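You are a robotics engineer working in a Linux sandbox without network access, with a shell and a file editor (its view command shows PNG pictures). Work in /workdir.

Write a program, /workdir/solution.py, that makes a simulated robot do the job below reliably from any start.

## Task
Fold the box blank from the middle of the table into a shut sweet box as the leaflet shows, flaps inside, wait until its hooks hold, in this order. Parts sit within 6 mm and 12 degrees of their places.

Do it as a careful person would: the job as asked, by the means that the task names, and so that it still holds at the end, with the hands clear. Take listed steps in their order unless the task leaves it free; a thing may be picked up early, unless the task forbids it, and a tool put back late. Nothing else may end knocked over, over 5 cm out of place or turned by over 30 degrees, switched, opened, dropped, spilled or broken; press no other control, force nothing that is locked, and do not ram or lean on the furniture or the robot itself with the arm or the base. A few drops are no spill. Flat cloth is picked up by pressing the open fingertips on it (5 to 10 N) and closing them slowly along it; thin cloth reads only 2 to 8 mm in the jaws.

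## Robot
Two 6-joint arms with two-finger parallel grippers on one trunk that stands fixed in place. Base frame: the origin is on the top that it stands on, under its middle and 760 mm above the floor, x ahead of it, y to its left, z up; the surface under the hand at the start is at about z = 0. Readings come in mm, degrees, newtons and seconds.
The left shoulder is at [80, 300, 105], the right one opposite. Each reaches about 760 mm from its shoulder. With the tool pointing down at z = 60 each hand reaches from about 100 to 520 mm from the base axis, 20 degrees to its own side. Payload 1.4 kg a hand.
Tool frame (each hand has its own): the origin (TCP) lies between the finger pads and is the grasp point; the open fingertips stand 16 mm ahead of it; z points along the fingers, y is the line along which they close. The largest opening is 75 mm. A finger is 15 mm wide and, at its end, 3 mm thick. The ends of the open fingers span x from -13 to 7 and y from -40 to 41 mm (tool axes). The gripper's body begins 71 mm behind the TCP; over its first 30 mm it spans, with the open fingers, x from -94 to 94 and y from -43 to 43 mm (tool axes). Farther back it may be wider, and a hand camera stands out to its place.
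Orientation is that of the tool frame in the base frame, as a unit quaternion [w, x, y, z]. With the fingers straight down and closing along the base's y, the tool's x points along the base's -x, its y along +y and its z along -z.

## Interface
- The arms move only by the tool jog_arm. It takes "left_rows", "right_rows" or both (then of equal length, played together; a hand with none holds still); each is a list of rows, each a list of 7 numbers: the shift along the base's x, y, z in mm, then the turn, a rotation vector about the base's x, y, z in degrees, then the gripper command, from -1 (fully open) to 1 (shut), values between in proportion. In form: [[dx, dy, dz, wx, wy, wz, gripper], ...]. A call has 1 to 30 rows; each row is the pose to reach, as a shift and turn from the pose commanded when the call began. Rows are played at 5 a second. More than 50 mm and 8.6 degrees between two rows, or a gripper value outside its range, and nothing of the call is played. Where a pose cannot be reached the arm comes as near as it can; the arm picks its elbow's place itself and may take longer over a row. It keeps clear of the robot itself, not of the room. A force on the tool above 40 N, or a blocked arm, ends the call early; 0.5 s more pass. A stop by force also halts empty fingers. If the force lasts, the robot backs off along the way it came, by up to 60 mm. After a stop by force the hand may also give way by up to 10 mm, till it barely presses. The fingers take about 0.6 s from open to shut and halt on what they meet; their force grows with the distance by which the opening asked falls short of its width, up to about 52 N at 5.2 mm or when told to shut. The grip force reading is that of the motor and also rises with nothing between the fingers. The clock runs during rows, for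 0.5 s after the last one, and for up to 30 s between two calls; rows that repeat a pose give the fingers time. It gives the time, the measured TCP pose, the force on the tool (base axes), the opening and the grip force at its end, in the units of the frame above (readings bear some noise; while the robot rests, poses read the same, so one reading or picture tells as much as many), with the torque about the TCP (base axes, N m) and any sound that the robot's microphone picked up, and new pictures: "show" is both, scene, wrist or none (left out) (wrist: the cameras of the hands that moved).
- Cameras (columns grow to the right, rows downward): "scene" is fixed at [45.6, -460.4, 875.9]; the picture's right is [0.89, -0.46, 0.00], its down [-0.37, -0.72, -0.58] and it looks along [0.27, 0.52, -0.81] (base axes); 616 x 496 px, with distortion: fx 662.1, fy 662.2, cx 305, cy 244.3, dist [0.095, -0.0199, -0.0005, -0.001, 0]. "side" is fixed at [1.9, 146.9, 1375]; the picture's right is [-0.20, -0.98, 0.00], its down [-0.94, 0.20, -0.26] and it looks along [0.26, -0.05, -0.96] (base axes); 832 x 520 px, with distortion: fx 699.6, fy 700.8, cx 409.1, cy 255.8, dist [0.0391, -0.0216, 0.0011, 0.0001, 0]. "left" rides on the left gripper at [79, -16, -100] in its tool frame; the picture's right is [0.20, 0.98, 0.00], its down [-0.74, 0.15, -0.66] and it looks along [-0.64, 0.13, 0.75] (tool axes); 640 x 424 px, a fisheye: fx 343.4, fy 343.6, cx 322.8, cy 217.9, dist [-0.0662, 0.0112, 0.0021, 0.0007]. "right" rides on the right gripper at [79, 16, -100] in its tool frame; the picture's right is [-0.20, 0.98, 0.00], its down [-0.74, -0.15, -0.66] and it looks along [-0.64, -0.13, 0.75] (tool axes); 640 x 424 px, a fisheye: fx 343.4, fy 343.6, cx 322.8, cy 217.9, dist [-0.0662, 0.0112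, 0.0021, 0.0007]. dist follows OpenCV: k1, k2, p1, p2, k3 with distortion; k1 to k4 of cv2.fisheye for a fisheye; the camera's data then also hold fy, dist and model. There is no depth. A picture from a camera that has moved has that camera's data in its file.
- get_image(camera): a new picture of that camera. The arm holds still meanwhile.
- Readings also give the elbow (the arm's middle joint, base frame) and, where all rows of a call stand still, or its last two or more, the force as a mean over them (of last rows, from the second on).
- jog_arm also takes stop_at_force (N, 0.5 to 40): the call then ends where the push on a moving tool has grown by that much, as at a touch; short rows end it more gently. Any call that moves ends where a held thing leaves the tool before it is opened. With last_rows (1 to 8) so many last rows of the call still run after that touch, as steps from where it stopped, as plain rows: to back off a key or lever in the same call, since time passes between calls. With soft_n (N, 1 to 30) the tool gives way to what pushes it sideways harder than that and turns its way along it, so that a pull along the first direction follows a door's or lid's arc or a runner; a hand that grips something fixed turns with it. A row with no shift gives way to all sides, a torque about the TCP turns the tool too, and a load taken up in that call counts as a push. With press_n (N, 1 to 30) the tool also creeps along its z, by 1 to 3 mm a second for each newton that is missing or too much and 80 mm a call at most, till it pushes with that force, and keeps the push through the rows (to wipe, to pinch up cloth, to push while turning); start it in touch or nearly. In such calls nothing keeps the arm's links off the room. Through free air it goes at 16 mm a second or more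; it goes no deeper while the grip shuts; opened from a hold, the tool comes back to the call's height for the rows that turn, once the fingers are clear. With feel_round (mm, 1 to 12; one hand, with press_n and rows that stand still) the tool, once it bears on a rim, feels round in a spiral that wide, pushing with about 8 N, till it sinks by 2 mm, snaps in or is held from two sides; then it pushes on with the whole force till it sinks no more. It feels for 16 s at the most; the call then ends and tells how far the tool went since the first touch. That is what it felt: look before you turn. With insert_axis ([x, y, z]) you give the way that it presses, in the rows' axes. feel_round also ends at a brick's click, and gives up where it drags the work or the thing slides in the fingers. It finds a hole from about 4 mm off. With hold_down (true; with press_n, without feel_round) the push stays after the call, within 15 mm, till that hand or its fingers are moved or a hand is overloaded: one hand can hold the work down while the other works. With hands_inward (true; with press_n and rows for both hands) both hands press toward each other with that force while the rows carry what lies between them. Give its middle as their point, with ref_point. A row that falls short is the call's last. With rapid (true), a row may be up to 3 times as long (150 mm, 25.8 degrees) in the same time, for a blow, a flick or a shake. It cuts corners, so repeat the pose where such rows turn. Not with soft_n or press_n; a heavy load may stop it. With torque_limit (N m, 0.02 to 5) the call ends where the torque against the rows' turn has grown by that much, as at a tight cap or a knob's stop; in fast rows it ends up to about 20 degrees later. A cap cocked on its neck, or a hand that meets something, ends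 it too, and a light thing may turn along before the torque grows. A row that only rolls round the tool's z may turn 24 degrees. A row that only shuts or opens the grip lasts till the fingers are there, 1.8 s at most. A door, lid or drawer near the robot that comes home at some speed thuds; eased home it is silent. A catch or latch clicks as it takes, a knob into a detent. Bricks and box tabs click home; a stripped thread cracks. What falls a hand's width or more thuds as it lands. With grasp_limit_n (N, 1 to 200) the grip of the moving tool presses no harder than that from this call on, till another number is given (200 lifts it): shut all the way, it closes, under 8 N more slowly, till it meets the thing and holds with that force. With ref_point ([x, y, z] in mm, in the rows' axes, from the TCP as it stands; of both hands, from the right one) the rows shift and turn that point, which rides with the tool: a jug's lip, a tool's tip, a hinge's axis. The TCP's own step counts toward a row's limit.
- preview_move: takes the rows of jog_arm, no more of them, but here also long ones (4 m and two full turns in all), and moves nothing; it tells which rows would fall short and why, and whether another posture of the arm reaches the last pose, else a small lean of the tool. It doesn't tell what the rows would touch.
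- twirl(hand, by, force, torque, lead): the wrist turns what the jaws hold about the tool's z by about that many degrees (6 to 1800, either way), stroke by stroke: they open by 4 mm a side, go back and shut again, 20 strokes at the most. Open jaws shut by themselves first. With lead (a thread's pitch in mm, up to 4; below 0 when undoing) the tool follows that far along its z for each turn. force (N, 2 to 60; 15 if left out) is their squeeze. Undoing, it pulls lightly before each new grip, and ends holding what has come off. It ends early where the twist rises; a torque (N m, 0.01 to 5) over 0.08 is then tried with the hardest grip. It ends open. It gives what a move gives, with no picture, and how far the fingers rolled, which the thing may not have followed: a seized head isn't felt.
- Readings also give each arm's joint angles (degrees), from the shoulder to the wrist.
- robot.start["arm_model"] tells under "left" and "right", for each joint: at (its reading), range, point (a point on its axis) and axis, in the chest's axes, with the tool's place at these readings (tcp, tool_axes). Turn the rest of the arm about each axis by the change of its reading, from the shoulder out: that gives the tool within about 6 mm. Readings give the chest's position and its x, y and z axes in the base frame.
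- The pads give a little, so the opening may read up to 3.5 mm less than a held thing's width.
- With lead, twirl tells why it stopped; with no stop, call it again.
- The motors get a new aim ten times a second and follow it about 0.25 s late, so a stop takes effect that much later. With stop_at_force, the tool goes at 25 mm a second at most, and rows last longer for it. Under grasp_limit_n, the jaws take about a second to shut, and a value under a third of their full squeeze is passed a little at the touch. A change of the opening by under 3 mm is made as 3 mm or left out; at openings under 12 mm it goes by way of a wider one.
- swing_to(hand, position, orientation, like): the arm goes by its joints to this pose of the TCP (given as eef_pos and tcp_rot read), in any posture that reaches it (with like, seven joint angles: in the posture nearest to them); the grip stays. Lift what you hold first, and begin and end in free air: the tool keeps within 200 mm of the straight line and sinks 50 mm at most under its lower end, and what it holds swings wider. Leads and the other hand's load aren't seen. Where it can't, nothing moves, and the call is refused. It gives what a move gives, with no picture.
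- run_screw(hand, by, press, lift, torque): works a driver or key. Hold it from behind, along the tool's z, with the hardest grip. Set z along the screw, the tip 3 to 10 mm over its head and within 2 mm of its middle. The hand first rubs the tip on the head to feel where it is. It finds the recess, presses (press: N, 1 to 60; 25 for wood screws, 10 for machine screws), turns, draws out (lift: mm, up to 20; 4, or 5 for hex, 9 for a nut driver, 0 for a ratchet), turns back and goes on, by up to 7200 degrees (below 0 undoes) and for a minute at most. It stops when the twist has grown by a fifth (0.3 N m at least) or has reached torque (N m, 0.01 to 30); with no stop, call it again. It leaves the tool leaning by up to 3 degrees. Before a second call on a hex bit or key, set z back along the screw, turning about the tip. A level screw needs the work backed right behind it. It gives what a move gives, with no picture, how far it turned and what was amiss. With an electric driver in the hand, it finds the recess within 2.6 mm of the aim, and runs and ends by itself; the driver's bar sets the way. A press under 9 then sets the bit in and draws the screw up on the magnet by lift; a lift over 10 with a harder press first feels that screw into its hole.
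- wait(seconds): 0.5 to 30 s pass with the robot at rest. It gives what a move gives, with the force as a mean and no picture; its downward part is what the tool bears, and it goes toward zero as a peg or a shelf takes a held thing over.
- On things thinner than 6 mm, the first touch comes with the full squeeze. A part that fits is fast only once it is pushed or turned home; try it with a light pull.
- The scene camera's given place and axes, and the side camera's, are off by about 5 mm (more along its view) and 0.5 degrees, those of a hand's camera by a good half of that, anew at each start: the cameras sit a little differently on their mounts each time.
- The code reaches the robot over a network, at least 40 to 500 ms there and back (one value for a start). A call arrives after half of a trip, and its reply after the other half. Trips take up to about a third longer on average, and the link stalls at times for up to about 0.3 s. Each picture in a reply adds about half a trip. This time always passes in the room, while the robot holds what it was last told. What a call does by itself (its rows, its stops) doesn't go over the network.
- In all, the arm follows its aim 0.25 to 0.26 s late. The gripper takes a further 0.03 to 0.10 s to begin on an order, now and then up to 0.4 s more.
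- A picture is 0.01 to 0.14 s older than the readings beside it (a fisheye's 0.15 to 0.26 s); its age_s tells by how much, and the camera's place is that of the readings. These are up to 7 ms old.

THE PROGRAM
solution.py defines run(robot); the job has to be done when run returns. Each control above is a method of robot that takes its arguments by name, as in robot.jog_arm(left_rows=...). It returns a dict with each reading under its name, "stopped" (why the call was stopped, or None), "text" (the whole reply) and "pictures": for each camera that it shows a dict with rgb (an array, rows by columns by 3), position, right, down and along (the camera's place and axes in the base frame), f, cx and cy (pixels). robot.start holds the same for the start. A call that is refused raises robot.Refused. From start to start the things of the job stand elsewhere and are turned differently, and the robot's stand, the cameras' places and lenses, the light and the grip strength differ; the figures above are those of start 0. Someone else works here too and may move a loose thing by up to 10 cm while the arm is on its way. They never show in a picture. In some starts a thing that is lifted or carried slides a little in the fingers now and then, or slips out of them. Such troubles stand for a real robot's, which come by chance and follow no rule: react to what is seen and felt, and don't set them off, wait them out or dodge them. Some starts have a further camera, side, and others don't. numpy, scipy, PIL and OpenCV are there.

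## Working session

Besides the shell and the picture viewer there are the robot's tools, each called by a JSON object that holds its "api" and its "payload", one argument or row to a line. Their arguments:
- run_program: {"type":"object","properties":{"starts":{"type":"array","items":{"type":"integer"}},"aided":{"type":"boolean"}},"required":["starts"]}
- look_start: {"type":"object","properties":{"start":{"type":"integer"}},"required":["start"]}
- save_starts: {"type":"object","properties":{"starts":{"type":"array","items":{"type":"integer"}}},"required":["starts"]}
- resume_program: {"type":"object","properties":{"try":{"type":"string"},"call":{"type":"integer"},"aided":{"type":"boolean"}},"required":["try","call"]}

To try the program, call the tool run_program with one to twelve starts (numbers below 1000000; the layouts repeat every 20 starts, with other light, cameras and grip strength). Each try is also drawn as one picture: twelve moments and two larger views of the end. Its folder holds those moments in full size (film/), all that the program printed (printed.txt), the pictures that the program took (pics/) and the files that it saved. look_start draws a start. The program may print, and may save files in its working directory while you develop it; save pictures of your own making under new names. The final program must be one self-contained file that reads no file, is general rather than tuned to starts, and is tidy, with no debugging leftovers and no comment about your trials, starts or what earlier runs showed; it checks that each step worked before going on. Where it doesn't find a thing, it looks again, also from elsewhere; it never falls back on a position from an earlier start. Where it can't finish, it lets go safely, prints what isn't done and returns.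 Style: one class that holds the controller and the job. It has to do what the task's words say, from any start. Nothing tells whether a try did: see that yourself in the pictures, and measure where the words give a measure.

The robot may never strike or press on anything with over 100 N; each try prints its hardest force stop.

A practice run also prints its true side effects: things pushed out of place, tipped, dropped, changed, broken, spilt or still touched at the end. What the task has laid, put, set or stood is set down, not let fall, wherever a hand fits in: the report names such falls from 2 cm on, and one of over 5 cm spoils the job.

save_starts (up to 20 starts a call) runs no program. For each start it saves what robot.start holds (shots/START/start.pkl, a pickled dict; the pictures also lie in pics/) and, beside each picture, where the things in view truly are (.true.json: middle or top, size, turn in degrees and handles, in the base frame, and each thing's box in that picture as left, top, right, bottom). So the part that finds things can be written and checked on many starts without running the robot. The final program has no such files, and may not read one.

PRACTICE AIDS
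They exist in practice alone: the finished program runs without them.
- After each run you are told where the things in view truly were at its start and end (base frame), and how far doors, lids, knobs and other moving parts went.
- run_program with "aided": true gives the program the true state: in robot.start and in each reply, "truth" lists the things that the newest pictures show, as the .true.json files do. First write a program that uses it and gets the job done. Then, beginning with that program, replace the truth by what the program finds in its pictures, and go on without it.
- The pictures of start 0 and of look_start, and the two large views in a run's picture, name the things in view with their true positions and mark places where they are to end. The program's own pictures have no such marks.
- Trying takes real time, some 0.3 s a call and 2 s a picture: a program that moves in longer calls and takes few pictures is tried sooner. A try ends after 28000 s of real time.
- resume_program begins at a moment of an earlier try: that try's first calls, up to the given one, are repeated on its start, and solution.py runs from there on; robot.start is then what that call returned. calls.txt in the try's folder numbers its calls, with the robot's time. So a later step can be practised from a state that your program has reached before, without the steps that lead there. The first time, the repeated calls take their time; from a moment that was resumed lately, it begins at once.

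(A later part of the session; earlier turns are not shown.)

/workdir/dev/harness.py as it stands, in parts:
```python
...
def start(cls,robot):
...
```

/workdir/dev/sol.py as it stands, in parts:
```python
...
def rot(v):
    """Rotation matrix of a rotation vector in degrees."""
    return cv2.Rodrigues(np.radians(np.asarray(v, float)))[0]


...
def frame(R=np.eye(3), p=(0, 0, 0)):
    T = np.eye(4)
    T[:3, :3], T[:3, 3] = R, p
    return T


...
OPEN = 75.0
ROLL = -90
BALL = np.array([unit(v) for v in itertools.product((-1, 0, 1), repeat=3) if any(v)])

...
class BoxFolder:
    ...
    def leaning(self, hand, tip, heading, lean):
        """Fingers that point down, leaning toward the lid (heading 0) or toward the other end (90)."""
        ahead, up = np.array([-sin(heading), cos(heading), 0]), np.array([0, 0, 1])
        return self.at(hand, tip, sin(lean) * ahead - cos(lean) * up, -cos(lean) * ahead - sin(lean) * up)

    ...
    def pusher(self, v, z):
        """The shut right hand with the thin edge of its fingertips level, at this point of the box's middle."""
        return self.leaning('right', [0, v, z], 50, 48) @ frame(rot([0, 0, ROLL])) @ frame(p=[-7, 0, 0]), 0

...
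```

```bash
cd /workdir && sed -n 860,1170p dev/sol.py; cat solution.py; cat dev/harness.py; cat dev/full.py; cat tmp/dry.py
```

```text
            low = self.gripping(grip, front=rest)
            poses = low, back_off(low, 45), raised(back_off(low, 45), 35), raised(self.gripping(grip, front=held), 3)
            rooms = list(itertools.takewhile(lambda room: room > 5, (
                min(self.room(hand, self.solve(hand, M @ T)) for T in poses) for M in way)))
            choices.append((len(rooms), min(rooms, default=0), hand, style))
        count, _, hand, style = max(choices)
        if count < 2:
            raise Halt('no hand reaches the front wall')
        grips = {hand: self.front_grip(hand, 0, *style)}
        self.park(OTHER[hand])
        self.take(grips, lift, 24)
        self.swing(grips, front=held)
        T, mend = self.aimed(hand), start @ inv(self.level)
        self.move({hand: [(raised(M @ frame(rot(f * rotvec(mend[:3, :3])), f * mend[:3, 3]) @ T, 3), 0)
                          for M, f in zip(way, np.linspace(0, 1, count))]}, speed=25, turn=8)
        end = way[count - 1] @ start
        self.x[2:5] = rotvec(end[:3, :3])[2], *end[:2, 3]
        self.swing(grips, front=rest)
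        self.let_go(hand)
        self.disturb(5, 3)
        self.expect(4, front=rest)
        self.look(hand)

    def bring_home(self):
        for leg in range(4):
            way = self.way_home()
            if not way or self.angle('lid') > 20:
                return self.survey() if leg else None
            self.carry_along(way)

    # ------------------------------------------------------------ the tray

    def raise_walls(self):
        """Folds up the end walls, the front and the back, and hooks the first tab while the back is held."""
        left = {'left': self.flap_grip('left', 'end', 116, -22, 38)}
        right = {'right': self.flap_grip('right', 'end', 116, 0, 0)}
        self.take(left | right, 11)
        self.swing(left | right, endL=91, endR=91)
        self.swing(right, endR=52)
        self.let_go('right')
        self.expect(6, endR=45)
        right = {'right': self.front_grip('right')}
        self.take(right, 8, 24)
        self.confirm(endL=80)
        self.swing(right, front=91)
        self.swing(right, front=55)
        self.let_go('right')
        self.expect(6, front=53, endR=40, fhookR=3)
        self.raise_back()
        self.hook('left', 'bhookL')
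        self.let_go('right', back=35, up=20)
        self.expect(4, back=90, lid=-5)
        self.look(*HANDS)
        self.confirm(back=80)

    def raise_back(self):
        """Lifts the lid by its side flap while the left hand pins the floor and holds its end wall up."""
        def pin(u, z):
            return self.leaning('left', [u, -15, z], 0, 30) @ frame(rot([-3, 0, 0])), 62

        right = {'right': self.flap_grip('right', 'side', 107, 150, 18)}
        self.take(right, max(11, 40 - self.angle('sideR')))
        self.move({'left': [(self.aimed('left'), 12)]}, hold=1)
        self.move({'left': [pin(62, 22), pin(61, 2)]}, speed=6)
        self.swing(right, back=45, sideR=35)
        # Halfway up, the wrist needs another hold; the flap rests in the barely open jaws meanwhile.
        right = {'right': self.flap_grip('right', 'side', 107, 150, -20)}
        self.move({'right': [(self.aimed('right'), 4)]}, hold=1)
        self.move({'right': [(self.gripping(right['right']), 4)]}, turn=7)
        self.move({'right': [(self.aimed('right'), 0)]}, hold=2)
        self.swing(right, back=96, sideR=22, lid=-12)
        # Drawn forward and down, the back wall bears on the end wall's edge and the floor on the table.
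        self.move({'right': [(frame(p=self.level[:3, :3] @ [0, -7, -6]) @ self.aimed('right'), 0)]})
        self.expect(2, back=90, endL=88)
        self.expect(6, lid=-6, sideR=22, endR=38, bhookR=2, bhookL=self.angle('bhookL') - 5)
        self.move({'left': [pin(63, 20), (self.leaning('left', [75, -15, 70], 0, 45), 62)]})
        self.disturb(7, 3, 1, 1)

    def hook(self, hand, tab):
        """Pinches a hook tab and its end wall together until the ear holds in its slit."""
        v, z, lean = (29, 27, 53) if tab.startswith('b') else (-25, 30, 30)

        def over(u, back=0):
            return self.leaning(hand, [u, v - back, z + max(2 * back - 40, 0)], 0, lean)

        def out():
            return [(over(97, 20), 70), (over(100, 42), 70)] if lean > 45 else [(back_off(over(98), 60), 70)]

        self.travel(hand, *out()[-1])
        self.look(hand)
        for _ in range(3):
            self.move({hand: out()[-2::-1] + [(over(97), 70)]}, speed=10)
            self.move({hand: [(over(89.7), 0)]}, speed=6, hold=6)
            self.move({hand: [(over(93), 60)] + out()})
            self.disturb(2, 1, 1, 1)
            self.expect(15, **{tab: 88})
            self.look(hand)
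            if self.angle(tab) > 72:
                return self.expect(1, **{tab: 89, 'end' + END[hand]: 90})
        raise Halt(f'the hook "{tab}" does not take')

    def straddle(self, hand, first, second, z):
        """Open fingers from the hand's own end with their tips at two points (u, v); and their opening."""
        first, second = np.r_[first, z], np.r_[second, z]
        out = np.cross(unit(first - second), [0, 0, 1])
        T = self.at(hand, (first + second) / 2, -sin(52) * out - [0, 0, cos(52)], out)
        return T @ frame(p=[3, 0, 0]), np.linalg.norm(first - second)

    def wipe_front_tab(self, hand):
        """One finger stands the end wall up and keeps it there while the other wipes the tab over it."""
        end, tab = 'end' + END[hand], 'fhook' + END[hand]
        if self.angle(end) < 80:
            self.move({hand: [self.straddle(hand, [137, -4], [152, -68], 21)]})
            self.move({hand: [self.straddle(hand, [91 + 49 * cos(a), -4], [106 + 49 * cos(a), -68], 49 * sin(a) - 14)
                              for a in (45, 60, 75, 90)]}, speed=6)
        else:
            self.move({hand: [self.straddle(hand, [u, -4], [u + 14, -68], 35) for u in (120, 93)]})
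        self.move({hand: [self.straddle(hand, [90, -6], second, 34)
                          for second in ([102, -55], [99, -45], [95, -36], [91, -30], [87, -27])]}, speed=4, hold=2)
        self.move({hand: [self.straddle(hand, [100, -6], [100, -27], 34),
                          self.straddle(hand, [140, -6], [150, -45], 60)]}, speed=10)
        self.disturb(2, 1, 1, 1)
        self.expect(3, **{end: 88})
        self.expect(15, **{tab: 58})

    def wipe_back_tab(self, hand):
        tab = 'bhook' + END[hand]

        def finger(angle, off=0, z=14):
            tip = [90.3 + 25 * cos(angle) + off * sin(angle), 61 - 25 * sin(angle) + off * cos(angle), z]
            return self.at(hand, tip, [-cos(30), 0, -sin(30)], [0, -1, 0])

        self.travel(hand, raised(back_off(finger(self.angle(tab), 10), 45), 20), 0)
        self.look(hand)
        rest = self.angle(tab)
        self.move({hand: [(back_off(finger(rest, 10), back), 0) for back in (18, 0)]})
        self.move({hand: [(finger(a), 0) for a in np.linspace(rest, 90, 6)] + [(finger(90, -2, 17), 0)]}, speed=5, hold=2)
        self.move({hand: [(finger(90, 10), 0), (raised(back_off(finger(90, 10), 40), 20), 0)]}, speed=10)
        self.disturb(2, 1, 1, 1)
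        self.expect(15, **{tab: 58})

    def hook_end(self, hand, *tabs):
        """Hooks tabs at one end while the other hand holds the front wall upright."""
        holder = {OTHER[hand]: self.front_grip(OTHER[hand])}
        self.travel(hand, *self.straddle(hand, [145, -4], [160, -68], 70))
        self.take(holder, 8 if self.angle('front') < 75 else 0, 24)
        self.swing(holder, front=90.5)
        self.disturb(2, 1, 1, 1)
        self.expect(8, **{tabs[0]: self.angle(tabs[0])})
        self.look(hand)
        self.confirm(front=80)
        for tab in tabs:
            if self.angle(tab) < 40:
                (self.wipe_front_tab if tab.startswith('f') else self.wipe_back_tab)(hand)
            self.hook(hand, tab)
        self.let_go(OTHER[hand])

    def hook_left_end(self):
        self.hook_end('left', 'fhookL')

    def hook_right_end(self):
        self.hook_end('right', 'fhookR', 'bhookR')

    # ------------------------------------------------------------ the lid

    def fold_corner_tabs(self):
        grips = {hand: ('corner' + END[hand], tool_frame([s * 111, 225, 0], [-s * sin(12), -cos(12), 0], [s, 0, 0]))
                 for hand, s in SIDE.items()}
        self.take(grips, width=30, up=0)
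        self.swing(grips, cornerL=115, cornerR=40)
        self.swing(grips, cornerL=60, cornerR=115)
        self.swing(grips, cornerR=60)
        self.let_go(*HANDS, up=10)
        self.expect(3, lid=self.angle('lid'), tuck=self.angle('tuck'))
        self.expect(12, cornerL=55, cornerR=55)
        self.look(*HANDS)
        self.confirm(cornerL=48, cornerR=48)

    def fold_tuck_flap(self):
        grip = 'tuck', tool_frame([42, 224, 0], [-sin(55), -cos(55), 0], [cos(55), -sin(55), 0])
        self.travel('left', self.viewpoint(carry(self.level, [-20, 40, 120]), -70, 50, 290))
        self.take({'right': grip}, width=26, up=0)
        farthest = max((a for a in range(88, 105, 2) if self.reaches('right', raised(self.gripping(grip, tuck=a), -5))),
                       default=88)
        self.swing({'right': grip}, down=5, tuck=farthest)
        self.swing({'right': grip}, down=1, tuck=56)
        self.let_go('right', up=10)
        self.expect(4, lid=self.angle('lid'))
        self.expect(8, tuck=46, sideL=22, sideR=22, cornerL=58, cornerR=58)
        self.look(*HANDS)
        self.confirm(tuck=37)

    def fold_side_flaps(self):
        """Squeezes both side flaps in and draws the lid forward by them, till the end walls keep them in."""
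        def finger(hand, u, along, depth, heading, lid, down=0):
            T = self.leaning(hand, on_lid(u, along, depth, lid) - [0, 0, down], heading, 60 + max(lid, 0) / 7)
            return T @ frame(p=[0, -14 * SIDE[hand], 0]), 28

        def on_flap(hand, angle=None, out=0):
            a = self.angle('side' + END[hand]) if angle is None else angle
            return finger(hand, 90 + 37 * cos(a) + out, 72 - a / 20, 37 * sin(a) - 17, 12, self.angle('lid'))

        for hand in HANDS:
            self.travel(hand, *on_flap(hand, out=30))
        self.look(*HANDS)
        lid = self.angle('lid')
        self.move({hand: [on_flap(hand, out=8)] for hand in HANDS})
        self.move({hand: [on_flap(hand, a) for a in np.linspace(self.angle('side' + END[hand]), 85, 5)]
                   + [finger(hand, 86, 67, 20, 22, lid)] for hand in HANDS}, speed=4, hold=1)
        self.expect(3, sideL=90, sideR=90, cornerL=90, cornerR=90)
        self.move({hand: [finger(hand, 86, 67, 20, 28, a, min(3, (a - lid) / 4)) for a in np.linspace(lid, 56, 7)[1:]]
                   for hand in HANDS}, speed=5)
        self.move({hand: [finger(hand, 98, 67, 20, 28, 56, 3), finger(hand, 135, 80, 20, 40, 40)]
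                   for hand in HANDS}, speed=8)
        self.disturb(3, 2)
        self.expect(10, lid=47, tuck=45, sideL=88, sideR=88)
        self.look(*HANDS)
        self.confirm(lid=28, sideL=78, sideR=78)

    def pusher(self, v, z):
        """The shut right hand with the thin edge of its fingertips level, at this point of the box's middle."""
        return self.leaning('right', [0, v, z], 50, 48) @ frame(rot([0, 0, ROLL])) @ frame(p=[-7, 0, 0]), 0

    def tuck_in(self):
        """Pushes the tuck flap in behind the front wall, while the left hand keeps the box from sliding."""
        def backstop(v, z):
            return self.leaning('left', [25, v, z], 96, 15), 0

        lid, tuck, pusher = self.angle('lid'), self.angle('tuck'), self.pusher
        arc = [on_lid(0, 106 + 20 * cos(tuck), 20 * sin(tuck), a)[1:] for a in np.linspace(lid, max(lid, 62), 3)]
        self.travel('left', *backstop(92, 70))
        self.move({'left': [backstop(88, 8), backstop(72, 8)]})
        self.travel('right', *pusher(*arc[0] + [-14, 22]))
        self.move({'right': [pusher(*point + [-1, 2]) for point in arc]}, speed=6)
        self.move({'right': [pusher(-56, 82), pusher(-48, 79), pusher(-38, 78)],
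                   'left': [backstop(66, 8), backstop(63, 8), backstop(58, 8)]}, speed=4, hold=1)
        self.move({'right': [pusher(-41, 55)]}, speed=4, hold=1)
        self.move({'right': [pusher(-62, 58), pusher(-75, 70)], 'left': [backstop(70, 8), backstop(85, 12)]}, speed=8)
        self.move({'right': [pusher(-90, 115)], 'left': [backstop(92, 70)]})
        self.disturb(4, 2)
        self.expect(8, lid=78)
        self.expect(1, tuck=94, sideL=88, sideR=88)
        self.park('left')
        self.look('right')
        self.confirm(lid=72)

    def sticks_out(self, flap):
        """Whether the last views show card where this flap would stand if it lay outside the box."""
        angles, seen = np.where(np.arange(len(PANELS)) == PANEL[flap], 45, self.x[ANGLES]), []
        for view in self.views:
            X = carry(panel_frames(view['panels'][0], angles)[PANEL[flap]], GRID[PANEL[flap]])
            px = project(view['cam'], X)[:, None]
            clear = np.isinf(first_hit(view['panels'], X)) & (sample(view['free'], px, cv2.INTER_NEAREST)[:, 0] > 0)
            seen += list(sample(view['card'], px)[clear, 0] > 0.5)
        return sum(seen) > 0.6 * len(seen) + 10

    def shut_lid(self):
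        """Presses the lid home, waits with the hands off and sees that everything holds."""
        self.travel('right', *self.pusher(-40, 105))
        self.move({'right': [self.pusher(-40, z) for z in (80, 47)]}, speed=6, hold=3)
        self.move({'right': [self.pusher(-40, 70), self.pusher(-60, 120)]})
        self.park('right')
        self.disturb(4, 2)
        self.expect(10, lid=88)
        self.expect(1, tuck=87, sideL=88, sideR=88)
        self.expect(5, front=89, endL=90, endR=90)
        self.call('wait', seconds=5)
        self.survey()
        self.confirm(lid=86, front=80, endL=80, endR=80)
        if any(map(self.sticks_out, ('tuck', 'sideL', 'sideR'))):
            raise Halt('a flap lies outside the box')
        for hand in HANDS:
            self.park(hand)
        self.call('wait', seconds=3)

    # ------------------------------------------------------------ the job

    def run(self):
        """Does the steps in their order. Each comes with the least angles that it leaves behind."""
        steps = [(self.raise_walls, 'raise the walls', dict(back=75, endL=75, bhookL=72)),
                 (self.hook_left_end, 'hook the left end', dict(front=75, fhookL=72)),
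                 (self.hook_right_end, 'hook the right end', dict(endR=75, fhookR=72, bhookR=72)),
                 (self.fold_corner_tabs, 'fold the corner tabs', {}),
                 (self.fold_tuck_flap, 'fold the tuck flap', {}),
                 (self.fold_side_flaps, 'fold the side flaps', dict(lid=25, sideL=75, sideR=75)),
                 (self.tuck_in, 'tuck the lid in', dict(lid=72)),
                 (self.shut_lid, 'shut the lid', {})]
        for camera in ('scene', 'scene', 'right', 'scene', 'left', 'scene', 'right', 'scene', 'left', 'scene'):
            try:
                self.find(camera)
                self.done = next((i for i, (_, _, least) in enumerate(steps[:self.done])
                                  if any(self.angle(name) < a for name, a in least.items())), self.done)
                self.expect(1, **{name: 90 for _, _, least in steps[:min(self.done, 3)] for name in least})
                self.bring_home()
                for step, _, _ in steps[self.done:]:
                    step()
                    self.done += 1
                break
            except Halt as trouble:
                print(f'Could not {steps[self.done][1]}: {trouble}.')
                self.withdraw()
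        if self.done < len(steps):
            print('Not done:', ', '.join(name for _, name, _ in steps[self.done:]) + '.')
        else:
            print('The box is folded and shut.')


def run(robot):
    BoxFolder(robot).run()
import sys; sys.path.insert(0,'/workdir/dev')
from harness import *
class Dev(Harness,BoxFolder):
    def script(s): s.run()
def run(robot): start(Dev,robot)
import os,sys,time,copy
from viz import *
from scipy.spatial import ConvexHull
def cyl(a,b,r,n=10):
    a,b=np.array(a,float),np.array(b,float); d=unit(b-a); e=unit(np.cross(d,[.3,.5,.8])); f=np.cross(d,e)
    ring=[r*(e*cos(t)+f*sin(t)) for t in np.arange(n)*360/n]; return np.vstack([a+ring,b+ring])
def parts(j,hand,q,w):
    T,P,A=j.true_chain(hand,q); out=[('f' if i<6 else 'rack',carry(T,h)) for i,h in enumerate(hand_hulls(w))]
    y=-18 if hand=='left' else 18
    out.append(('motor',carry(T,cyl([-44,0,-116],[-44,0,-200],32))))
    out.append(('cam',carry(T,np.array([89,y,-127])+19*BALL)))
    out.append(('stalk',carry(T,cyl([-12,0,-135],[89,y,-127],8,6))))
    out.append(('w5',cyl(P[4]+A[4]*15,P[4]-A[4]*70,34)))
    out.append(('w4',np.vstack([cyl(P[3]-A[3]*38,P[3]+A[3]*38,34),cyl(P[4]+A[4]*15,P[4]-A[4]*40,30)])))
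    out.append(('fore',cyl(P[2],P[3],38))); out.append(('upper',cyl(P[1],P[2],36)))
    return out
def surf(H):
    f=np.linspace(0,1,6)[:,None,None]; s=ConvexHull(H).simplices; e=np.vstack([s[:,:2],s[:,1:],s[:,::2]])
    return (f*H[e[:,0]]+(1-f)*H[e[:,1]]).reshape(-1,3)
def sdist(H,X):
    eq=ConvexHull(H).equations; return (X@eq[:,:3].T+eq[:,3]).max(1).min()
def panel_pts():
    out=[]
    for i,P in enumerate(OUTLINE):
        g=np.mgrid[P[:,0].min():P[:,0].max():5,P[:,1].min():P[:,1].max():5].reshape(2,-1).T
        g=g[[cv2.pointPolygonTest(P.astype(np.float32),tuple(map(float,x)),False)>=0 for x in g]]
        out.append(np.vstack([np.c_[g,np.zeros(len(g))],EDGE_PLACE[EDGE_PANEL==i]]))
    return out
PP=panel_pts()
POLE=cyl([0,0,0],[0,0,900],27); FOOT=cyl([0,0,0],[0,0,100],52)
PILE=np.array([[x,y,z] for x,y in ((420,218),(295,265),(215,345),(200,520),(540,520),(540,340)) for z in (-10,45)],float)
def clear(j,cfg,box=True,lim=12):
    """cfg {hand:(q,w)} -> {pair: distance} under lim"""
    out={}; H={h:parts(j,h,*cfg[h]) for h in HANDS}
    def put(k,d):
        if d<lim: out[k]=min(out.get(k,1e9),d)
    near=lambda a,b:np.maximum(a.min(0)-b.max(0),b.min(0)-a.max(0)).max()<lim
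    F=panel_frames(j.box,j.x[ANGLES]); X=[carry(f,p) for f,p in zip(F,PP)]
    for h in HANDS:
        for n,a in H[h]:
            if n!='upper': put(f'{h[0]}.{n}/table',a[:,2].min())
            low=a[a[:,2]<260]
            if len(low): put(f'{h[0]}.{n}/FAR',520-low[:,0].max())
            if near(a,PILE): put(f'{h[0]}.{n}/PILE',sdist(PILE,surf(a)))
            for o in (POLE,FOOT):
                if near(a,o): put(f'{h[0]}.{n}/pole',sdist(o,surf(a)))
            if n in('f','rack','cam','motor'):
                for nm,o in (('base',cyl([60,300*(1 if h=='left' else -1),0],[60,300*(1 if h=='left' else -1),140],48)),H[h][-1]):
                    if near(a,o): put(f'{h[0]}.{n}/{nm}',sdist(o,surf(a)))
            if box:
                for name,x in zip(PANELS,X):
                    if near(a,x): put(f'{h[0]}.{n}/{name}',sdist(a,x))
    for n,a in H['left']:
        for m,b in H['right']:
            if near(a,b): put(f'l.{n}/r.{m}',min(sdist(a,surf(b)),sdist(b,surf(a))))
    return out
def sketch(j,cfg=None,eye=(-1,-.5,.7),size=480,sc=1.1,text='',at=None):
    cfg=cfg or {h:(j.aim[h],j.width[h]) for h in HANDS}
    d=-unit(eye); r=unit(np.cross(d,[0,0,1])); dn=np.cross(d,r); R=np.array([r,dn,d]); c=carry(j.box,[0,0,80] if at is None else at)
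    tris=[]
    for F,P,n in zip(panel_frames(j.box,j.x[ANGLES]),OUTLINE,PANELS):
        X=carry(F,np.c_[P,np.zeros(len(P))]); tris.append((X,(120,170,210) if n[:-1] not in('fhook','bhook','corner') else (90,140,230),True))
    for h in HANDS:
        for n,a in parts(j,h,*cfg[h]):
            hull=ConvexHull(a)
            for s,e in zip(hull.simplices,hull.equations):
                if e[:3]@d<0: tris.append((a[s],(200,120,90) if h=='left' else (110,180,110),False))
    im=np.full((size,size,3),245,np.uint8); Z=np.full((size,size),1e9); yy,xx=np.mgrid[:size,:size]
    for X,col,edge in tris:
        Y=(X-c)@R.T*sc; p=Y[:,:2]+size/2; n=np.linalg.svd(Y-Y.mean(0))[2][2]
        if abs(n[2])<.02: continue
        m=np.zeros((size,size),np.uint8); cv2.fillPoly(m,[p.round().astype(np.int32)],1)
        if edge: cv2.polylines(m,[p.round().astype(np.int32)],True,2)
        z=Y[0,2]-((xx-p[0,0])*n[0]+(yy-p[0,1])*n[1])/n[2]; k=(m>0)&(z<Z); Z[k]=z[k]
        im[k]=np.array(col)*(.55+.45*abs(n@unit([.3,.5,.8]))); im[k&(m==2)]=30
    cv2.putText(im,text,(4,16),0,.5,(0,0,200),1); return im
def truth_state(r):
    T=[t for t in r.get('truth',[]) if -290<t['centre'][1]<270 and t['centre'][0]<515]
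    b=[t for t in T if t['name']=='box blank']; out={TRUE[t['name']]:t['now'] for t in T if t['name'] in TRUE}
    return (b[0] if b else None),out
class DryRobot:
    Refused=RuntimeError
    def __init__(s): s.start=Fake(0).start
def who():
    f=sys._getframe(2); out=[]
    while f and len(out)<2:
        n=f.f_code.co_name
        if n not in('move','play','look','script','run','start','<module>'): out.append(f'{n}:{f.f_lineno}')
        f=f.f_back
    return '/'.join(out[::-1])
class Harness:
    dry=False; n=0; frames=None; loud=False; boxcheck=True
    def say(s,*a):
        t=' '.join(str(x) for x in a)
        if s.dry or s.loud and t.startswith('=='): print(t)
        if not s.dry: open('full.txt','a').write(t+'\n')
    def save(s):
        if not s.dry:
            os.makedirs('st',exist_ok=True)
            pickle.dump({k:v for k,v in s.__dict__.items() if k not in('robot','views','now','loud')}|{'now':{k:v for k,v in s.now.items() if k!='pictures'},'views':[]},open(f'st/{s.n}.pkl','wb'))
    def resume(s,run,n):
        s.__dict__.update(pickle.load(open(f'/workdir/runs/{run}/st/{n}.pkl','rb'))); s.views=[]
        s.x,s.P=s.x[:STATE].copy(),s.P[:STATE,:STATE].copy()
    def call(s,tool,**a):
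        if s.dry: return
        s.save()
        r=super().call(tool,**a); s.n+=1
        if 'truth' in r:
            b,t=truth_state(r); s.tr=getattr(s,'tr',{})|t; s.fresh=t
            if b: s.tb=b
        if tool=='get_image': return r
        for l in r['text'].split('\n'):
            if l and not (l.startswith(('t:','left_','right_','chest')) or 'joints allow' in l): s.say('    >',l[:250])
        return r
    def changes(s):
        b=getattr(s,'tb',None); old=s.__dict__.setdefault('told',{}); new={k:v for k,v in getattr(s,'fresh',{}).items() if abs(v-old.get(k,999))>=2}; old.update(new)
        return ('%d %d %d y%d t%d '%(*b['centre'],round((b['yaw']+270)%360-180),b['tilt']) if b else '')+' '.join(f'{k}={v:.0f}' for k,v in new.items())
    def play(s,steps,hold=0):
        if s.dry:
            N=max(map(len,steps.values())); worst={}
            for i in sorted({*range(0,N,2),N-1}):
                cfg={h:steps[h][min(i,len(steps[h])-1)] if h in steps else (s.aim[h],s.width[h]) for h in HANDS}
                for k,d in clear(s,cfg,box=s.boxcheck).items(): worst[k]=min(worst.get(k,99),d)
            for h in steps: s.aim[h],s.width[h]=steps[h][-1]
            mg=min(np.minimum(q-s.model[h]['range'][:,0],s.model[h]['range'][:,1]-q).min() for h in steps for q,_ in steps[h])
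            s.time=getattr(s,'time',0)+(N+hold)*.2+.8
            print(f'{len(s.frames)} {who()} {"".join(h[0] for h in steps)} rows {N} margin {mg:.0f}',' '.join(f'{k}={d:.0f}' for k,d in sorted(worst.items(),key=lambda x:x[1])[:7]))
            s.snap(who()); return
        try: super().play(steps,hold)
        finally:
            s.say(f"== #{s.n} t={s.now['t']:.0f} {who()}",s.changes()); t='     '
            for h in steps:
                E=inv(s.box)@s.pose(h); A=inv(s.box)@s.aimed(h)
                t+=f" | {h[0]} at {E[:3,3]} err {E[:3,3]-A[:3,3]} {rotvec(E[:3,:3]@A[:3,:3].T)} F {np.array(s.now[h+'_force'])@s.box[:3,:3]} w {s.now[h+'_width']}"
            s.say(t)
    def look(s,*c,**k):
        if s.dry: s.time=getattr(s,'time',0)+1.5; return
        super().look(*c,**k)
    def absorb(s,views,anywhere=False):
        t=time.time(); q=super().absorb(views,anywhere); os.makedirs('ov',exist_ok=True)
        for v in views: cv2.imwrite(f"ov/{s.n:03d}_{v['name']}.jpg",overlay(v,1,f'{q:.2f}'))
        sd=np.sqrt(np.diag(s.P))[ANGLES]; fresh=getattr(s,'fresh',{})
        s.say(f'#{s.n} look {tuple(v["name"] for v in views)} share {q:.2f} pose',s.x[POSE],'true',getattr(s,'tb',{}).get('centre'),' '.join(f"{n}={s.angle(n):.0f}"+(f"({s.tr[n]:.0f})" if n in fresh else '')+('?' if sd[i]>3 else '') for i,n in enumerate(PANELS) if i),f'{time.time()-t:.1f}s')
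        off=' '.join(f'{n}={s.angle(n):.0f}({s.tr[n]:.0f})' for n in fresh if abs(s.angle(n)-s.tr[n])>5 and n!='fhookR')
        s.say(f'== #{s.n}   seen {q:.2f} {who()}',off)
        return q
    def sticks_out(s,f):
        if s.dry: return False
        return super().sticks_out(f)
    def withdraw(s):
        e=sys.exc_info()[1]; s.say(f'== #{s.n} HALT step {s.done}: {e}')
        if s.dry or s.once: raise SystemExit
        super().withdraw()
    once=False
    def snap(s,text=''):
        if s.dry: s.frames.append((text,copy.deepcopy({k:getattr(s,k) for k in('x','aim','width')})))
    def shot(s,*cams):
        if s.dry: return
        os.makedirs('ov',exist_ok=True)
        for c in cams: cv2.imwrite(f'ov/{s.n+1:03d}_{c}.jpg',s.call('get_image',camera=c)['pictures'][c]['rgb'][...,::-1])
    def pose(s,h): return s.aimed(h) if s.dry else super().pose(h)
    def find(s,camera):
        if not s.dry: return super().find(camera)
        if s.prior is None: s.x[2:5]=eval(os.environ.get('AT','-90,270,-15')); s.x[ANGLES]=A0; s.prior=1
        s.survey()

def start(cls,robot):
    if 'arm_model' not in robot.start:
        j=cls(DryRobot()); j.robot=robot
    else: j=cls(robot)
    try: j.script()
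    except Halt as e: j.say('== HALT',e); print('HALT',e)
    except SystemExit: pass
    j.say('== END',' '.join(f'{k}={v:.0f}' for k,v in getattr(j,'tr',{}).items()))
    j.save()
import sys; sys.path.insert(0,'/workdir/dev')
from harness import *
class Dev(Harness,BoxFolder):
    def script(s): s.run()
def run(robot): start(Dev,robot)
import sys; sys.path.insert(0,'dev'); sys.path.insert(0,'.')
from harness import *
import solution
j=solution.Dev(DryRobot()); j.dry=True; j.frames=[]
try: j.script()
except Halt as e: print('HALT',e)
except SystemExit: pass
print('time',j.time); pickle.dump(j.frames,open('tmp/frames.pkl','wb'))
```

```bash
cd /workdir && python - <<'E'
s=open('dev/sol.py').read()
s=s.replace("ROLL = -90\n","")
s=s.replace("self.leaning('right', [0, v, z], 50, 48) @ frame(rot([0, 0, ROLL])) @ frame(p=[-7, 0, 0]), 0","self.leaning('right', [0, v, z], 62, 44) @ frame(rot([0, 0, -90])) @ frame(p=[-7, 0, 0]), 0")
s=s.replace("[pusher(-90, 115)], 'left'","[pusher(-75, 115)], 'left'")
open('dev/sol.py','w').write(s)
E
python tmp/dry.py 2>&1 | grep -n "tuck_in\|shut_lid\|HALT\|time"
```

```text
91:90 tuck_in:1089/travel:713 l rows 10 margin 22 
92:91 tuck_in:1090 l rows 8 margin 24 l.rack/lid=4 l.rack/back=5 l.f/lid=5 l.f/back=5 l.f/table=6
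93:92 tuck_in:1091/travel:713 r rows 17 margin 16 l.rack/lid=4 l.rack/back=5 l.f/lid=5 l.f/back=5 l.f/table=6
94:93 tuck_in:1092 r rows 10 margin 32 r.f/tuck=-1 l.rack/lid=4 l.rack/back=5 l.f/lid=5 l.f/back=5 l.f/table=6
95:94 tuck_in:1093 rl rows 10 margin 29 l.f/back=-6 l.f/lid=-6 l.rack/lid=-3 r.rack/tuck=-2 r.f/tuck=-1 l.rack/back=3 l.f/table=6
96:95 tuck_in:1095 r rows 6 margin 25 l.f/back=-5 l.f/lid=-5 l.rack/lid=-3 r.rack/tuck=-2 r.f/tuck=2 l.rack/back=3 r.f/front=4
97:96 tuck_in:1096 rl rows 6 margin 25 l.f/back=-4 l.f/lid=-4 l.rack/lid=-1 l.rack/back=3 r.f/front=4 l.f/table=6 r.rack/tuck=7
98:97 tuck_in:1097 rl rows 5 margin 22 
100:99 shut_lid:1117/travel:713 r rows 2 margin 34 
101:100 shut_lid:1118 r rows 11 margin 24 r.f/tuck=-2 r.f/lid=-2 r.f/front=-1 r.rack/tuck=8 r.rack/lid=8
102:101 shut_lid:1119 r rows 7 margin 25 r.f/lid=-2 r.f/tuck=-2 r.f/front=6
111:time 325.0000000000006
```

```bash
cd /workdir && cat > tmp/w.sh <<'E'
#!/bin/bash
# usage: w.sh 'script body'
cat > /workdir/solution.py <<X
import sys; sys.path.insert(0,'/workdir/dev')
from harness import *
class Dev(Harness,BoxFolder):
    once=${2:-True}
    def script(s): $1
def run(robot): start(Dev,robot)
X
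E
chmod +x tmp/w.sh; tmp/w.sh "s.resume('039_start105',185); s.tuck_in(); s.shut_lid()"; cat solution.py; grep -n "^== #18[0-9]\|^== #19[0-9]" runs/039_start105/full.txt; ls runs | tail -20; cat runs/039_start105/calls.txt | sed -n 183,188p | cut -c1-200
```

```text
import sys; sys.path.insert(0,'/workdir/dev')
from harness import *
class Dev(Harness,BoxFolder):
    once=True
    def script(s): s.resume('039_start105',185); s.tuck_in(); s.shut_lid()
def run(robot): start(Dev,robot)
289:== #180 t=399 _run_code:88/fold_side_flaps:1055 288 -23 1 y-91 t0 sideL=98 sideR=100 cornerL=98 cornerR=101
291:== #181 t=404 _run_code:88/fold_side_flaps:1058 287 -23 1 y-91 t0 sideL=96 sideR=94 cornerL=96 cornerR=95 lid=37
294:== #182 t=407 _run_code:88/fold_side_flaps:1060 287 -23 1 y-92 t0 cornerR=88 cornerL=88 sideR=88 sideL=88
297:== #185   seen 0.59 _run_code:88/fold_side_flaps:1064 
298:== #186 t=413 tuck_in:1077/travel:706 287 -23 1 y-92 t0 
300:== #187 t=416 _run_code:88/tuck_in:1078 287 -23 1 y-92 t0 
302:== #188 t=419 tuck_in:1079/travel:706 287 -23 1 y-92 t0 
304:== #189 t=423 _run_code:88/tuck_in:1080 287 -23 1 y-92 t0 lid=61
306:== #190 t=426 _run_code:88/tuck_in:1081 289 -22 2 y-91 t1 tuck=86 lid=73
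309:== #191 t=428 _run_code:88/tuck_in:1083 290 -23 1 y-91 t0 tuck=102 lid=77
311:== #192 t=430 _run_code:88/tuck_in:1084 288 -25 1 y-90 t0 tuck=95
313:== #193 t=433 _run_code:88/tuck_in:1085 288 -25 1 y-90 t0 
315:== #194 t=436 park:783/travel:706 288 -25 1 y-90 t0 
318:== #196   seen 0.87 _run_code:88/tuck_in:1090 
319:== #197 t=440 shut_lid:1105/travel:706 288 -25 1 y-90 t0 
322:== #198 t=443 _run_code:88/shut_lid:1106 288 -25 1 y-90 t0 tuck=85 lid=92
324:== #199 t=446 _run_code:88/shut_lid:1107 288 -25 1 y-90 t0 
035_start4
036_start12
037_start0
037_start1
037_start12
037_start4
038_start22
038_start27
038_start33
038_start45
039_start103
039_start105
039_start106
039_start108
039_start109
039_start110
039_start111
039_start114
039_start115
039_start116
183 408.0 s wait
184 408.5 s get_image
185 409.3 s get_image
186 413.1 s jog_arm
187 415.6 s jog_arm
188 418.9 s jog_arm
```

{"api": "resume_program", "payload": {
  "try": "039_start105",
  "call": 185,
  "aided": true
}}

```text
start 105: the program ran to its end; ended at 439 s after 11 calls; force stops 0; side effects: none; picture: runs/040_start105/film.png
truly, at the start (base frame, mm): box blank middle [290.0, -10.0, 1.0], turned -81.0 degrees; far front hook tab middle [426.0, 342.0, 26.0], turned to 20.0 degrees (shut 90.0, open 0.0); far lid corner tab middle [359.0, 224.0, 14.0], turned to 16.0 degrees (shut 90.0, open 0.0); far front hook tab middle [355.0, 400.0, 12.0], turned to -0.0 degrees (shut 90.0, open 0.0); far end wall middle [478.0, 396.0, 25.0], turned to 22.0 degrees (shut 90.0, open 0.0); front wall middle [342.0, 408.0, 20.0], turned to 13.0 degrees (shut 90.0, open 0.0); near lid corner tab middle [343.0, 399.0, 3.0], turned to 0.0 degrees (shut 90.0, open 0.0); near lid corner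 tab middle [334.0, 395.0, 2.0], turned to 0.0 degrees (shut 90.0, open 0.0); mobile phone middle [311.0, -378.0, 5.0], turned -93.0 degrees; near lid corner tab middle [337.0, 410.0, 4.0], turned to 0.0 degrees (shut 90.0, open 0.0); far lid side flap middle [367.0, 161.0, 11.0], turned to 33.9 degrees (shut 90.0, open 0.0); near lid corner tab middle [300.0, 392.0, 1.0], turned to 0.0 degrees (shut 90.0, open 0.0); box blank middle [392.0, 468.0, 16.0], turned -130.0 degrees; tuck flap middle [256.0, 210.0, 9.0], turned to 34.0 degrees (shut 90.0, open 0.0); near lid side flap middle [603.0, -261.0, 139.0], turned to 88.7 degrees (shut 90.0, open 0.0); front wall middle [322.0, 462.0, 14.0], turned to -0.0 degrees (shut 90.0, open 0.0)
truly, at the end (base frame, mm): box blank middle [288.0, -23.0, 1.0], turned 179.0 degrees; tuck flap middle [231.0, -22.0, 75.0], turned to 61.2 degrees (shut 90.0, open 0.0); front wall middle [234.0, -22.0, 26.0], turned to 89.5 degrees (shut 90.0, open 0.0); lid middle [292.0, -23.0, 68.0], turned to 71.1 degrees (shut 90.0, open 0.0); far lid corner tab middle [240.0, -108.0, 60.0], turned to 88.4 degrees (shut 90.0, open 0.0); near lid corner tab middle [243.0, 63.0, 60.0], turned to 88.4 degrees (shut 90.0, open 0.0); far lid side flap middle [284.0, -111.0, 51.0], turned to 88.5 degrees (shut 90.0, open 0.0); far front hook tab middle [250.0, -113.0, 24.0], turned to 88.8 degrees (shut 90.0, open 0.0); near lid side flap middle [287.0, 64.0, 51.0], turned to 88.5 degrees (shut 90.0, open 0.0); near front hook tab middle [253.0, 68.0, 24.0], turned to 88.7 degrees (shut 90.0, open 0.0); far end wall middle [286.0, -112.0, 25.0], turned to 89.7 degrees (shut 90.0, open 0.0); near end wall middle [290.0, 66.0, 25.0], turned to 89.6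 degrees (shut 90.0, open 0.0); back wall middle [342.0, -24.0, 26.0], turned to 89.9 degrees (shut 90.0, open 0.0); far back hook tab middle [323.0, -115.0, 23.0], turned to 88.7 degrees (shut 90.0, open 0.0); near back hook tab middle [326.0, 67.0, 23.0], turned to 88.5 degrees (shut 90.0, open 0.0); near lid corner tab middle [300.0, 392.0, 1.0], turned to 0.0 degrees (shut 90.0, open 0.0)
truly, parts that move: far front hook tab turns from 90 (shut) to 0 (open) degrees: 20 at the start, 20 to 20 on the way, 20 at the end; far lid corner tab turns from 90 (shut) to 0 (open) degrees: 16 at the start, 14.9 to 115.9 on the way, 88.4 at the end; far front hook tab turns from 90 (shut) to 0 (open) degrees: -0 at the start, -0 to -0 on the way, -0 at the end; far end wall turns from 90 (shut) to 0 (open) degrees: 22 at the start, 22 to 90.2 on the way, 89.7 at the end; front wall turns from 90 (shut) to 0 (open) degrees: 13 at the start, 13 to 13 on the way, 13 at the end; near lid corner tab turns from 90 (shut) to 0 (open) degrees: 0 at the start, 0 to 0 on the way, 0 at the end; near lid corner tab turns from 90 (shut) to 0 (open) degrees: 0 at the start, 0 to 0 on the way, 0 at the end; near lid corner tab turns from 90 (shut) to 0 (open) degrees: 0 at the start, 0 to 0 on the way, 0 at the end
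HALT the box is not seen where it should be
```

```bash
cd /workdir && cat runs/040_start105/full.txt | cut -c1-330; sed -n 298,325p runs/039_start105/full.txt | cut -c1-330
```

```text
== #186 t=413 tuck_in:1089/travel:713 287 -23 1 y-92 t0 
      | l at [-25.7  92.5  72. ] err [-0.9  0.9  2.6] [ 0.3 -0.1  0.3] F [1.7 1.6 0.1] w 0.0
== #187 t=415 _run_code:88/tuck_in:1090 287 -23 1 y-92 t0 
      | l at [-25.1  71.9   7. ] err [-0.1 -0.1 -0.3] [-0.1 -0.  -0.2] F [ 2.7  4.  -0.4] w 0.0
== #188 t=420 tuck_in:1091/travel:713 287 -23 1 y-92 t0 
      | r at [ -2.3 -47.6 162.4] err [0.6 0.7 1.2] [ 0.1  0.1 -0.1] F [-0.4  1.2  2.8] w 0.0
== #189 t=423 _run_code:88/tuck_in:1092 287 -23 1 y-92 t0 tuck=57 lid=58
      | r at [ -3.1 -66.   96. ] err [-0.1  0.2  0.6] [-0.1  0.1  0.1] F [-0.5  0.1  1.9] w 0.0
== #190 t=427 _run_code:88/tuck_in:1093 288 -22 1 y-91 t0 tuck=71 back=89 lid=74
      | r at [-10.8 -51.2  79.8] err [-7.7 -6.7  3.1] [-0.8  1.6  1.8] F [ 0.9 -4.5  2.1] w 0.0 | l at [-24.3  68.    8.4] err [ 0.7 10.1  1.2] [ 2.3 -0.3 -0.2] F [2.3 5.5 0.7] w 0.0
    > heard: thud
== #191 t=429 _run_code:88/tuck_in:1095 289 -23 1 y-91 t0 tuck=102
      | r at [ -5.1 -53.9  51. ] err [-2.  -6.5 -2.6] [-1.4  0.   1.4] F [ 0.2 -1.7  1. ] w 0.0
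    > heard: thud
== #192 t=431 _run_code:88/tuck_in:1096 288 -23 1 y-91 t0 tuck=65 lid=72
      | r at [ -3.4 -81.6  68. ] err [-0.3 -0.1 -0.5] [-0.  -0.2  0.2] F [ 0.2  1.6 -4. ] w 0.0 | l at [-25.2  85.7  12.8] err [-0.3  0.8  1.5] [ 0.3 -0.   0.2] F [-2.9 -4.2 -0. ] w 0.0
== #193 t=433 _run_code:88/tuck_in:1097 288 -23 1 y-91 t0 
      | r at [ -2.9 -82.2 112.7] err [ 0.1 -0.4 -0.8] [-0.1 -0.3  0.2] F [-0.5  0.8 -2.9] w 0.0 | l at [-25.7  91.9  69.9] err [-0.9  0.2  0.5] [0.2 0.1 0.2] F [-2.  -3.2 -1.1] w 0.0
== #194 t=437 park:791/travel:713 288 -23 1 y-91 t0 tuck=61
      | l at [-262.9   -7.5  149.3] err [0.4 0.9 0.5] [-0.1 -0.2 -0.4] F [0.7 3.  1.4] w 74.9
#196 look ('right',) share 0.26 pose [ -0.    0.  -90.8 290.4 -11.1   1.2] true [288.0, -23.0, 1.0] front=90(90) back=90(90) lid=71(71) tuck=94(61) endR=90(90) fhookR=89(89) bhookR=89(89) sideR=88(88) cornerR=91(88) endL=90(90) fhookL=89(89) bhookL=89(88) sideL=88(88) cornerL=90(88) 0.1s
== #196   seen 0.26 _run_code:88/tuck_in:1102 tuck=94(61)
== HALT the box is not seen where it should be
== END cornerR=88 sideR=88 tuck=61 cornerL=88 sideL=88 bhookL=88 lid=71 back=90 endL=90 bhookR=89 fhookL=89 front=90 fhookR=89 endR=90
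== #186 t=413 tuck_in:1077/travel:706 287 -23 1 y-92 t0 
      | l at [-26.1  92.1  71.2] err [-1.2  0.4  1.8] [ 0.1 -0.   0.4] F [-4.5 -5.1 -1.9] w 0.0
== #187 t=416 _run_code:88/tuck_in:1078 287 -23 1 y-92 t0 
      | l at [-25.   72.4   7.2] err [-0.   0.5 -0.1] [-0.1 -0.1  0. ] F [ 4.   3.1 -0.5] w 0.0
== #188 t=419 tuck_in:1079/travel:706 287 -23 1 y-92 t0 
      | r at [  0.1 -39.  160.2] err [-0.3  1.1 -0.7] [0.2 0.1 0.2] F [ 2.2 -0.7 -1.8] w 0.0
== #189 t=423 _run_code:88/tuck_in:1080 287 -23 1 y-92 t0 lid=61
      | r at [  0.7 -59.8  99.8] err [ 0.5 -0.7  0.7] [-0.3  0.1  0.3] F [-1.9  1.8  2.2] w 0.0
== #190 t=426 _run_code:88/tuck_in:1081 289 -22 2 y-91 t1 tuck=86 lid=73
      | r at [ -0.3 -48.7  73.7] err [ -0.5 -10.3  -4. ] [-2.3  0.1  1.5] F [ 1.4 -4.5  0.6] w 0.0 | l at [-24.2  69.1   8.4] err [ 0.8 11.1  1.2] [ 2.4 -0.1 -0.1] F [1.6 6.8 1.7] w 0.0
    > heard: thud
== #191 t=428 _run_code:88/tuck_in:1083 290 -23 1 y-91 t0 tuck=102 lid=77
      | r at [ -3.4 -50.5  54.6] err [-3.6 -8.2 -0. ] [-1.8  0.9  1.9] F [ 0.5 -2.8  1.3] w 0.0
== #192 t=430 _run_code:88/tuck_in:1084 288 -25 1 y-90 t0 tuck=95
      | r at [ -0.1 -75.3  67.9] err [-0.2  0.1 -0.6] [-0.2  0.   0. ] F [-1.3  0.5 -2.2] w 0.0 | l at [-24.7  85.8  13. ] err [0.3 0.8 1.6] [ 0.2 -0.1  0.3] F [-3.6 -5.  -1. ] w 0.0
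== #193 t=433 _run_code:88/tuck_in:1085 288 -25 1 y-90 t0 
      | r at [  0.7 -89.8 113.4] err [ 0.4  0.8 -0. ] [-0.1  0.1  0. ] F [ 2.1 -1.5 -2.6] w 0.0 | l at [-25.7  93.   70.6] err [-0.9  1.4  1.2] [ 0.3 -0.   0.3] F [-2.8 -4.1 -1.7] w 0.0
== #194 t=436 park:783/travel:706 288 -25 1 y-90 t0 
      | l at [-262.7   -7.4  148.9] err [0.6 0.9 0.1] [-0.2 -0.2 -0.2] F [0.5 3.1 1.6] w 74.9
#196 look ('right',) share 0.87 pose [  0.1  -0.  -88.4 289.3 -14.4   1.3] true [288.0, -25.0, 1.0] front=90(89) back=90(90) lid=76(76) tuck=94(95) endR=90(90) fhookR=89(89) bhookR=89(89) sideR=88(88) cornerR=91(89) endL=90(90) fhookL=89(89) bhookL=89(89) sideL=88(88) cornerL=90(89) 0.1s
== #196   seen 0.87 _run_code:88/tuck_in:1090 
== #197 t=440 shut_lid:1105/travel:706 288 -25 1 y-90 t0 
      | r at [  1.8 -41.6 102.9] err [ 1.9  0.4 -0.8] [-0.3 -0.1 -0.4] F [ 2.4 -2.  -2. ] w 0.0
    > heard: thud, thud
== #198 t=443 _run_code:88/shut_lid:1106 288 -25 1 y-90 t0 tuck=85 lid=92
      | r at [  0.5 -41.6  50.4] err [0.6 0.3 0.7] [-0.   0.1 -0.3] F [-0.2 -0.2  1.2] w 0.0
== #199 t=446 _run_code:88/shut_lid:1107 288 -25 1 y-90 t0 
      | r at [  0.4 -59.9 117.9] err [ 0.5  0.  -0.9] [-0.3  0.1 -0. ] F [ 0.   0.2 -1.6] w 0.0
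```

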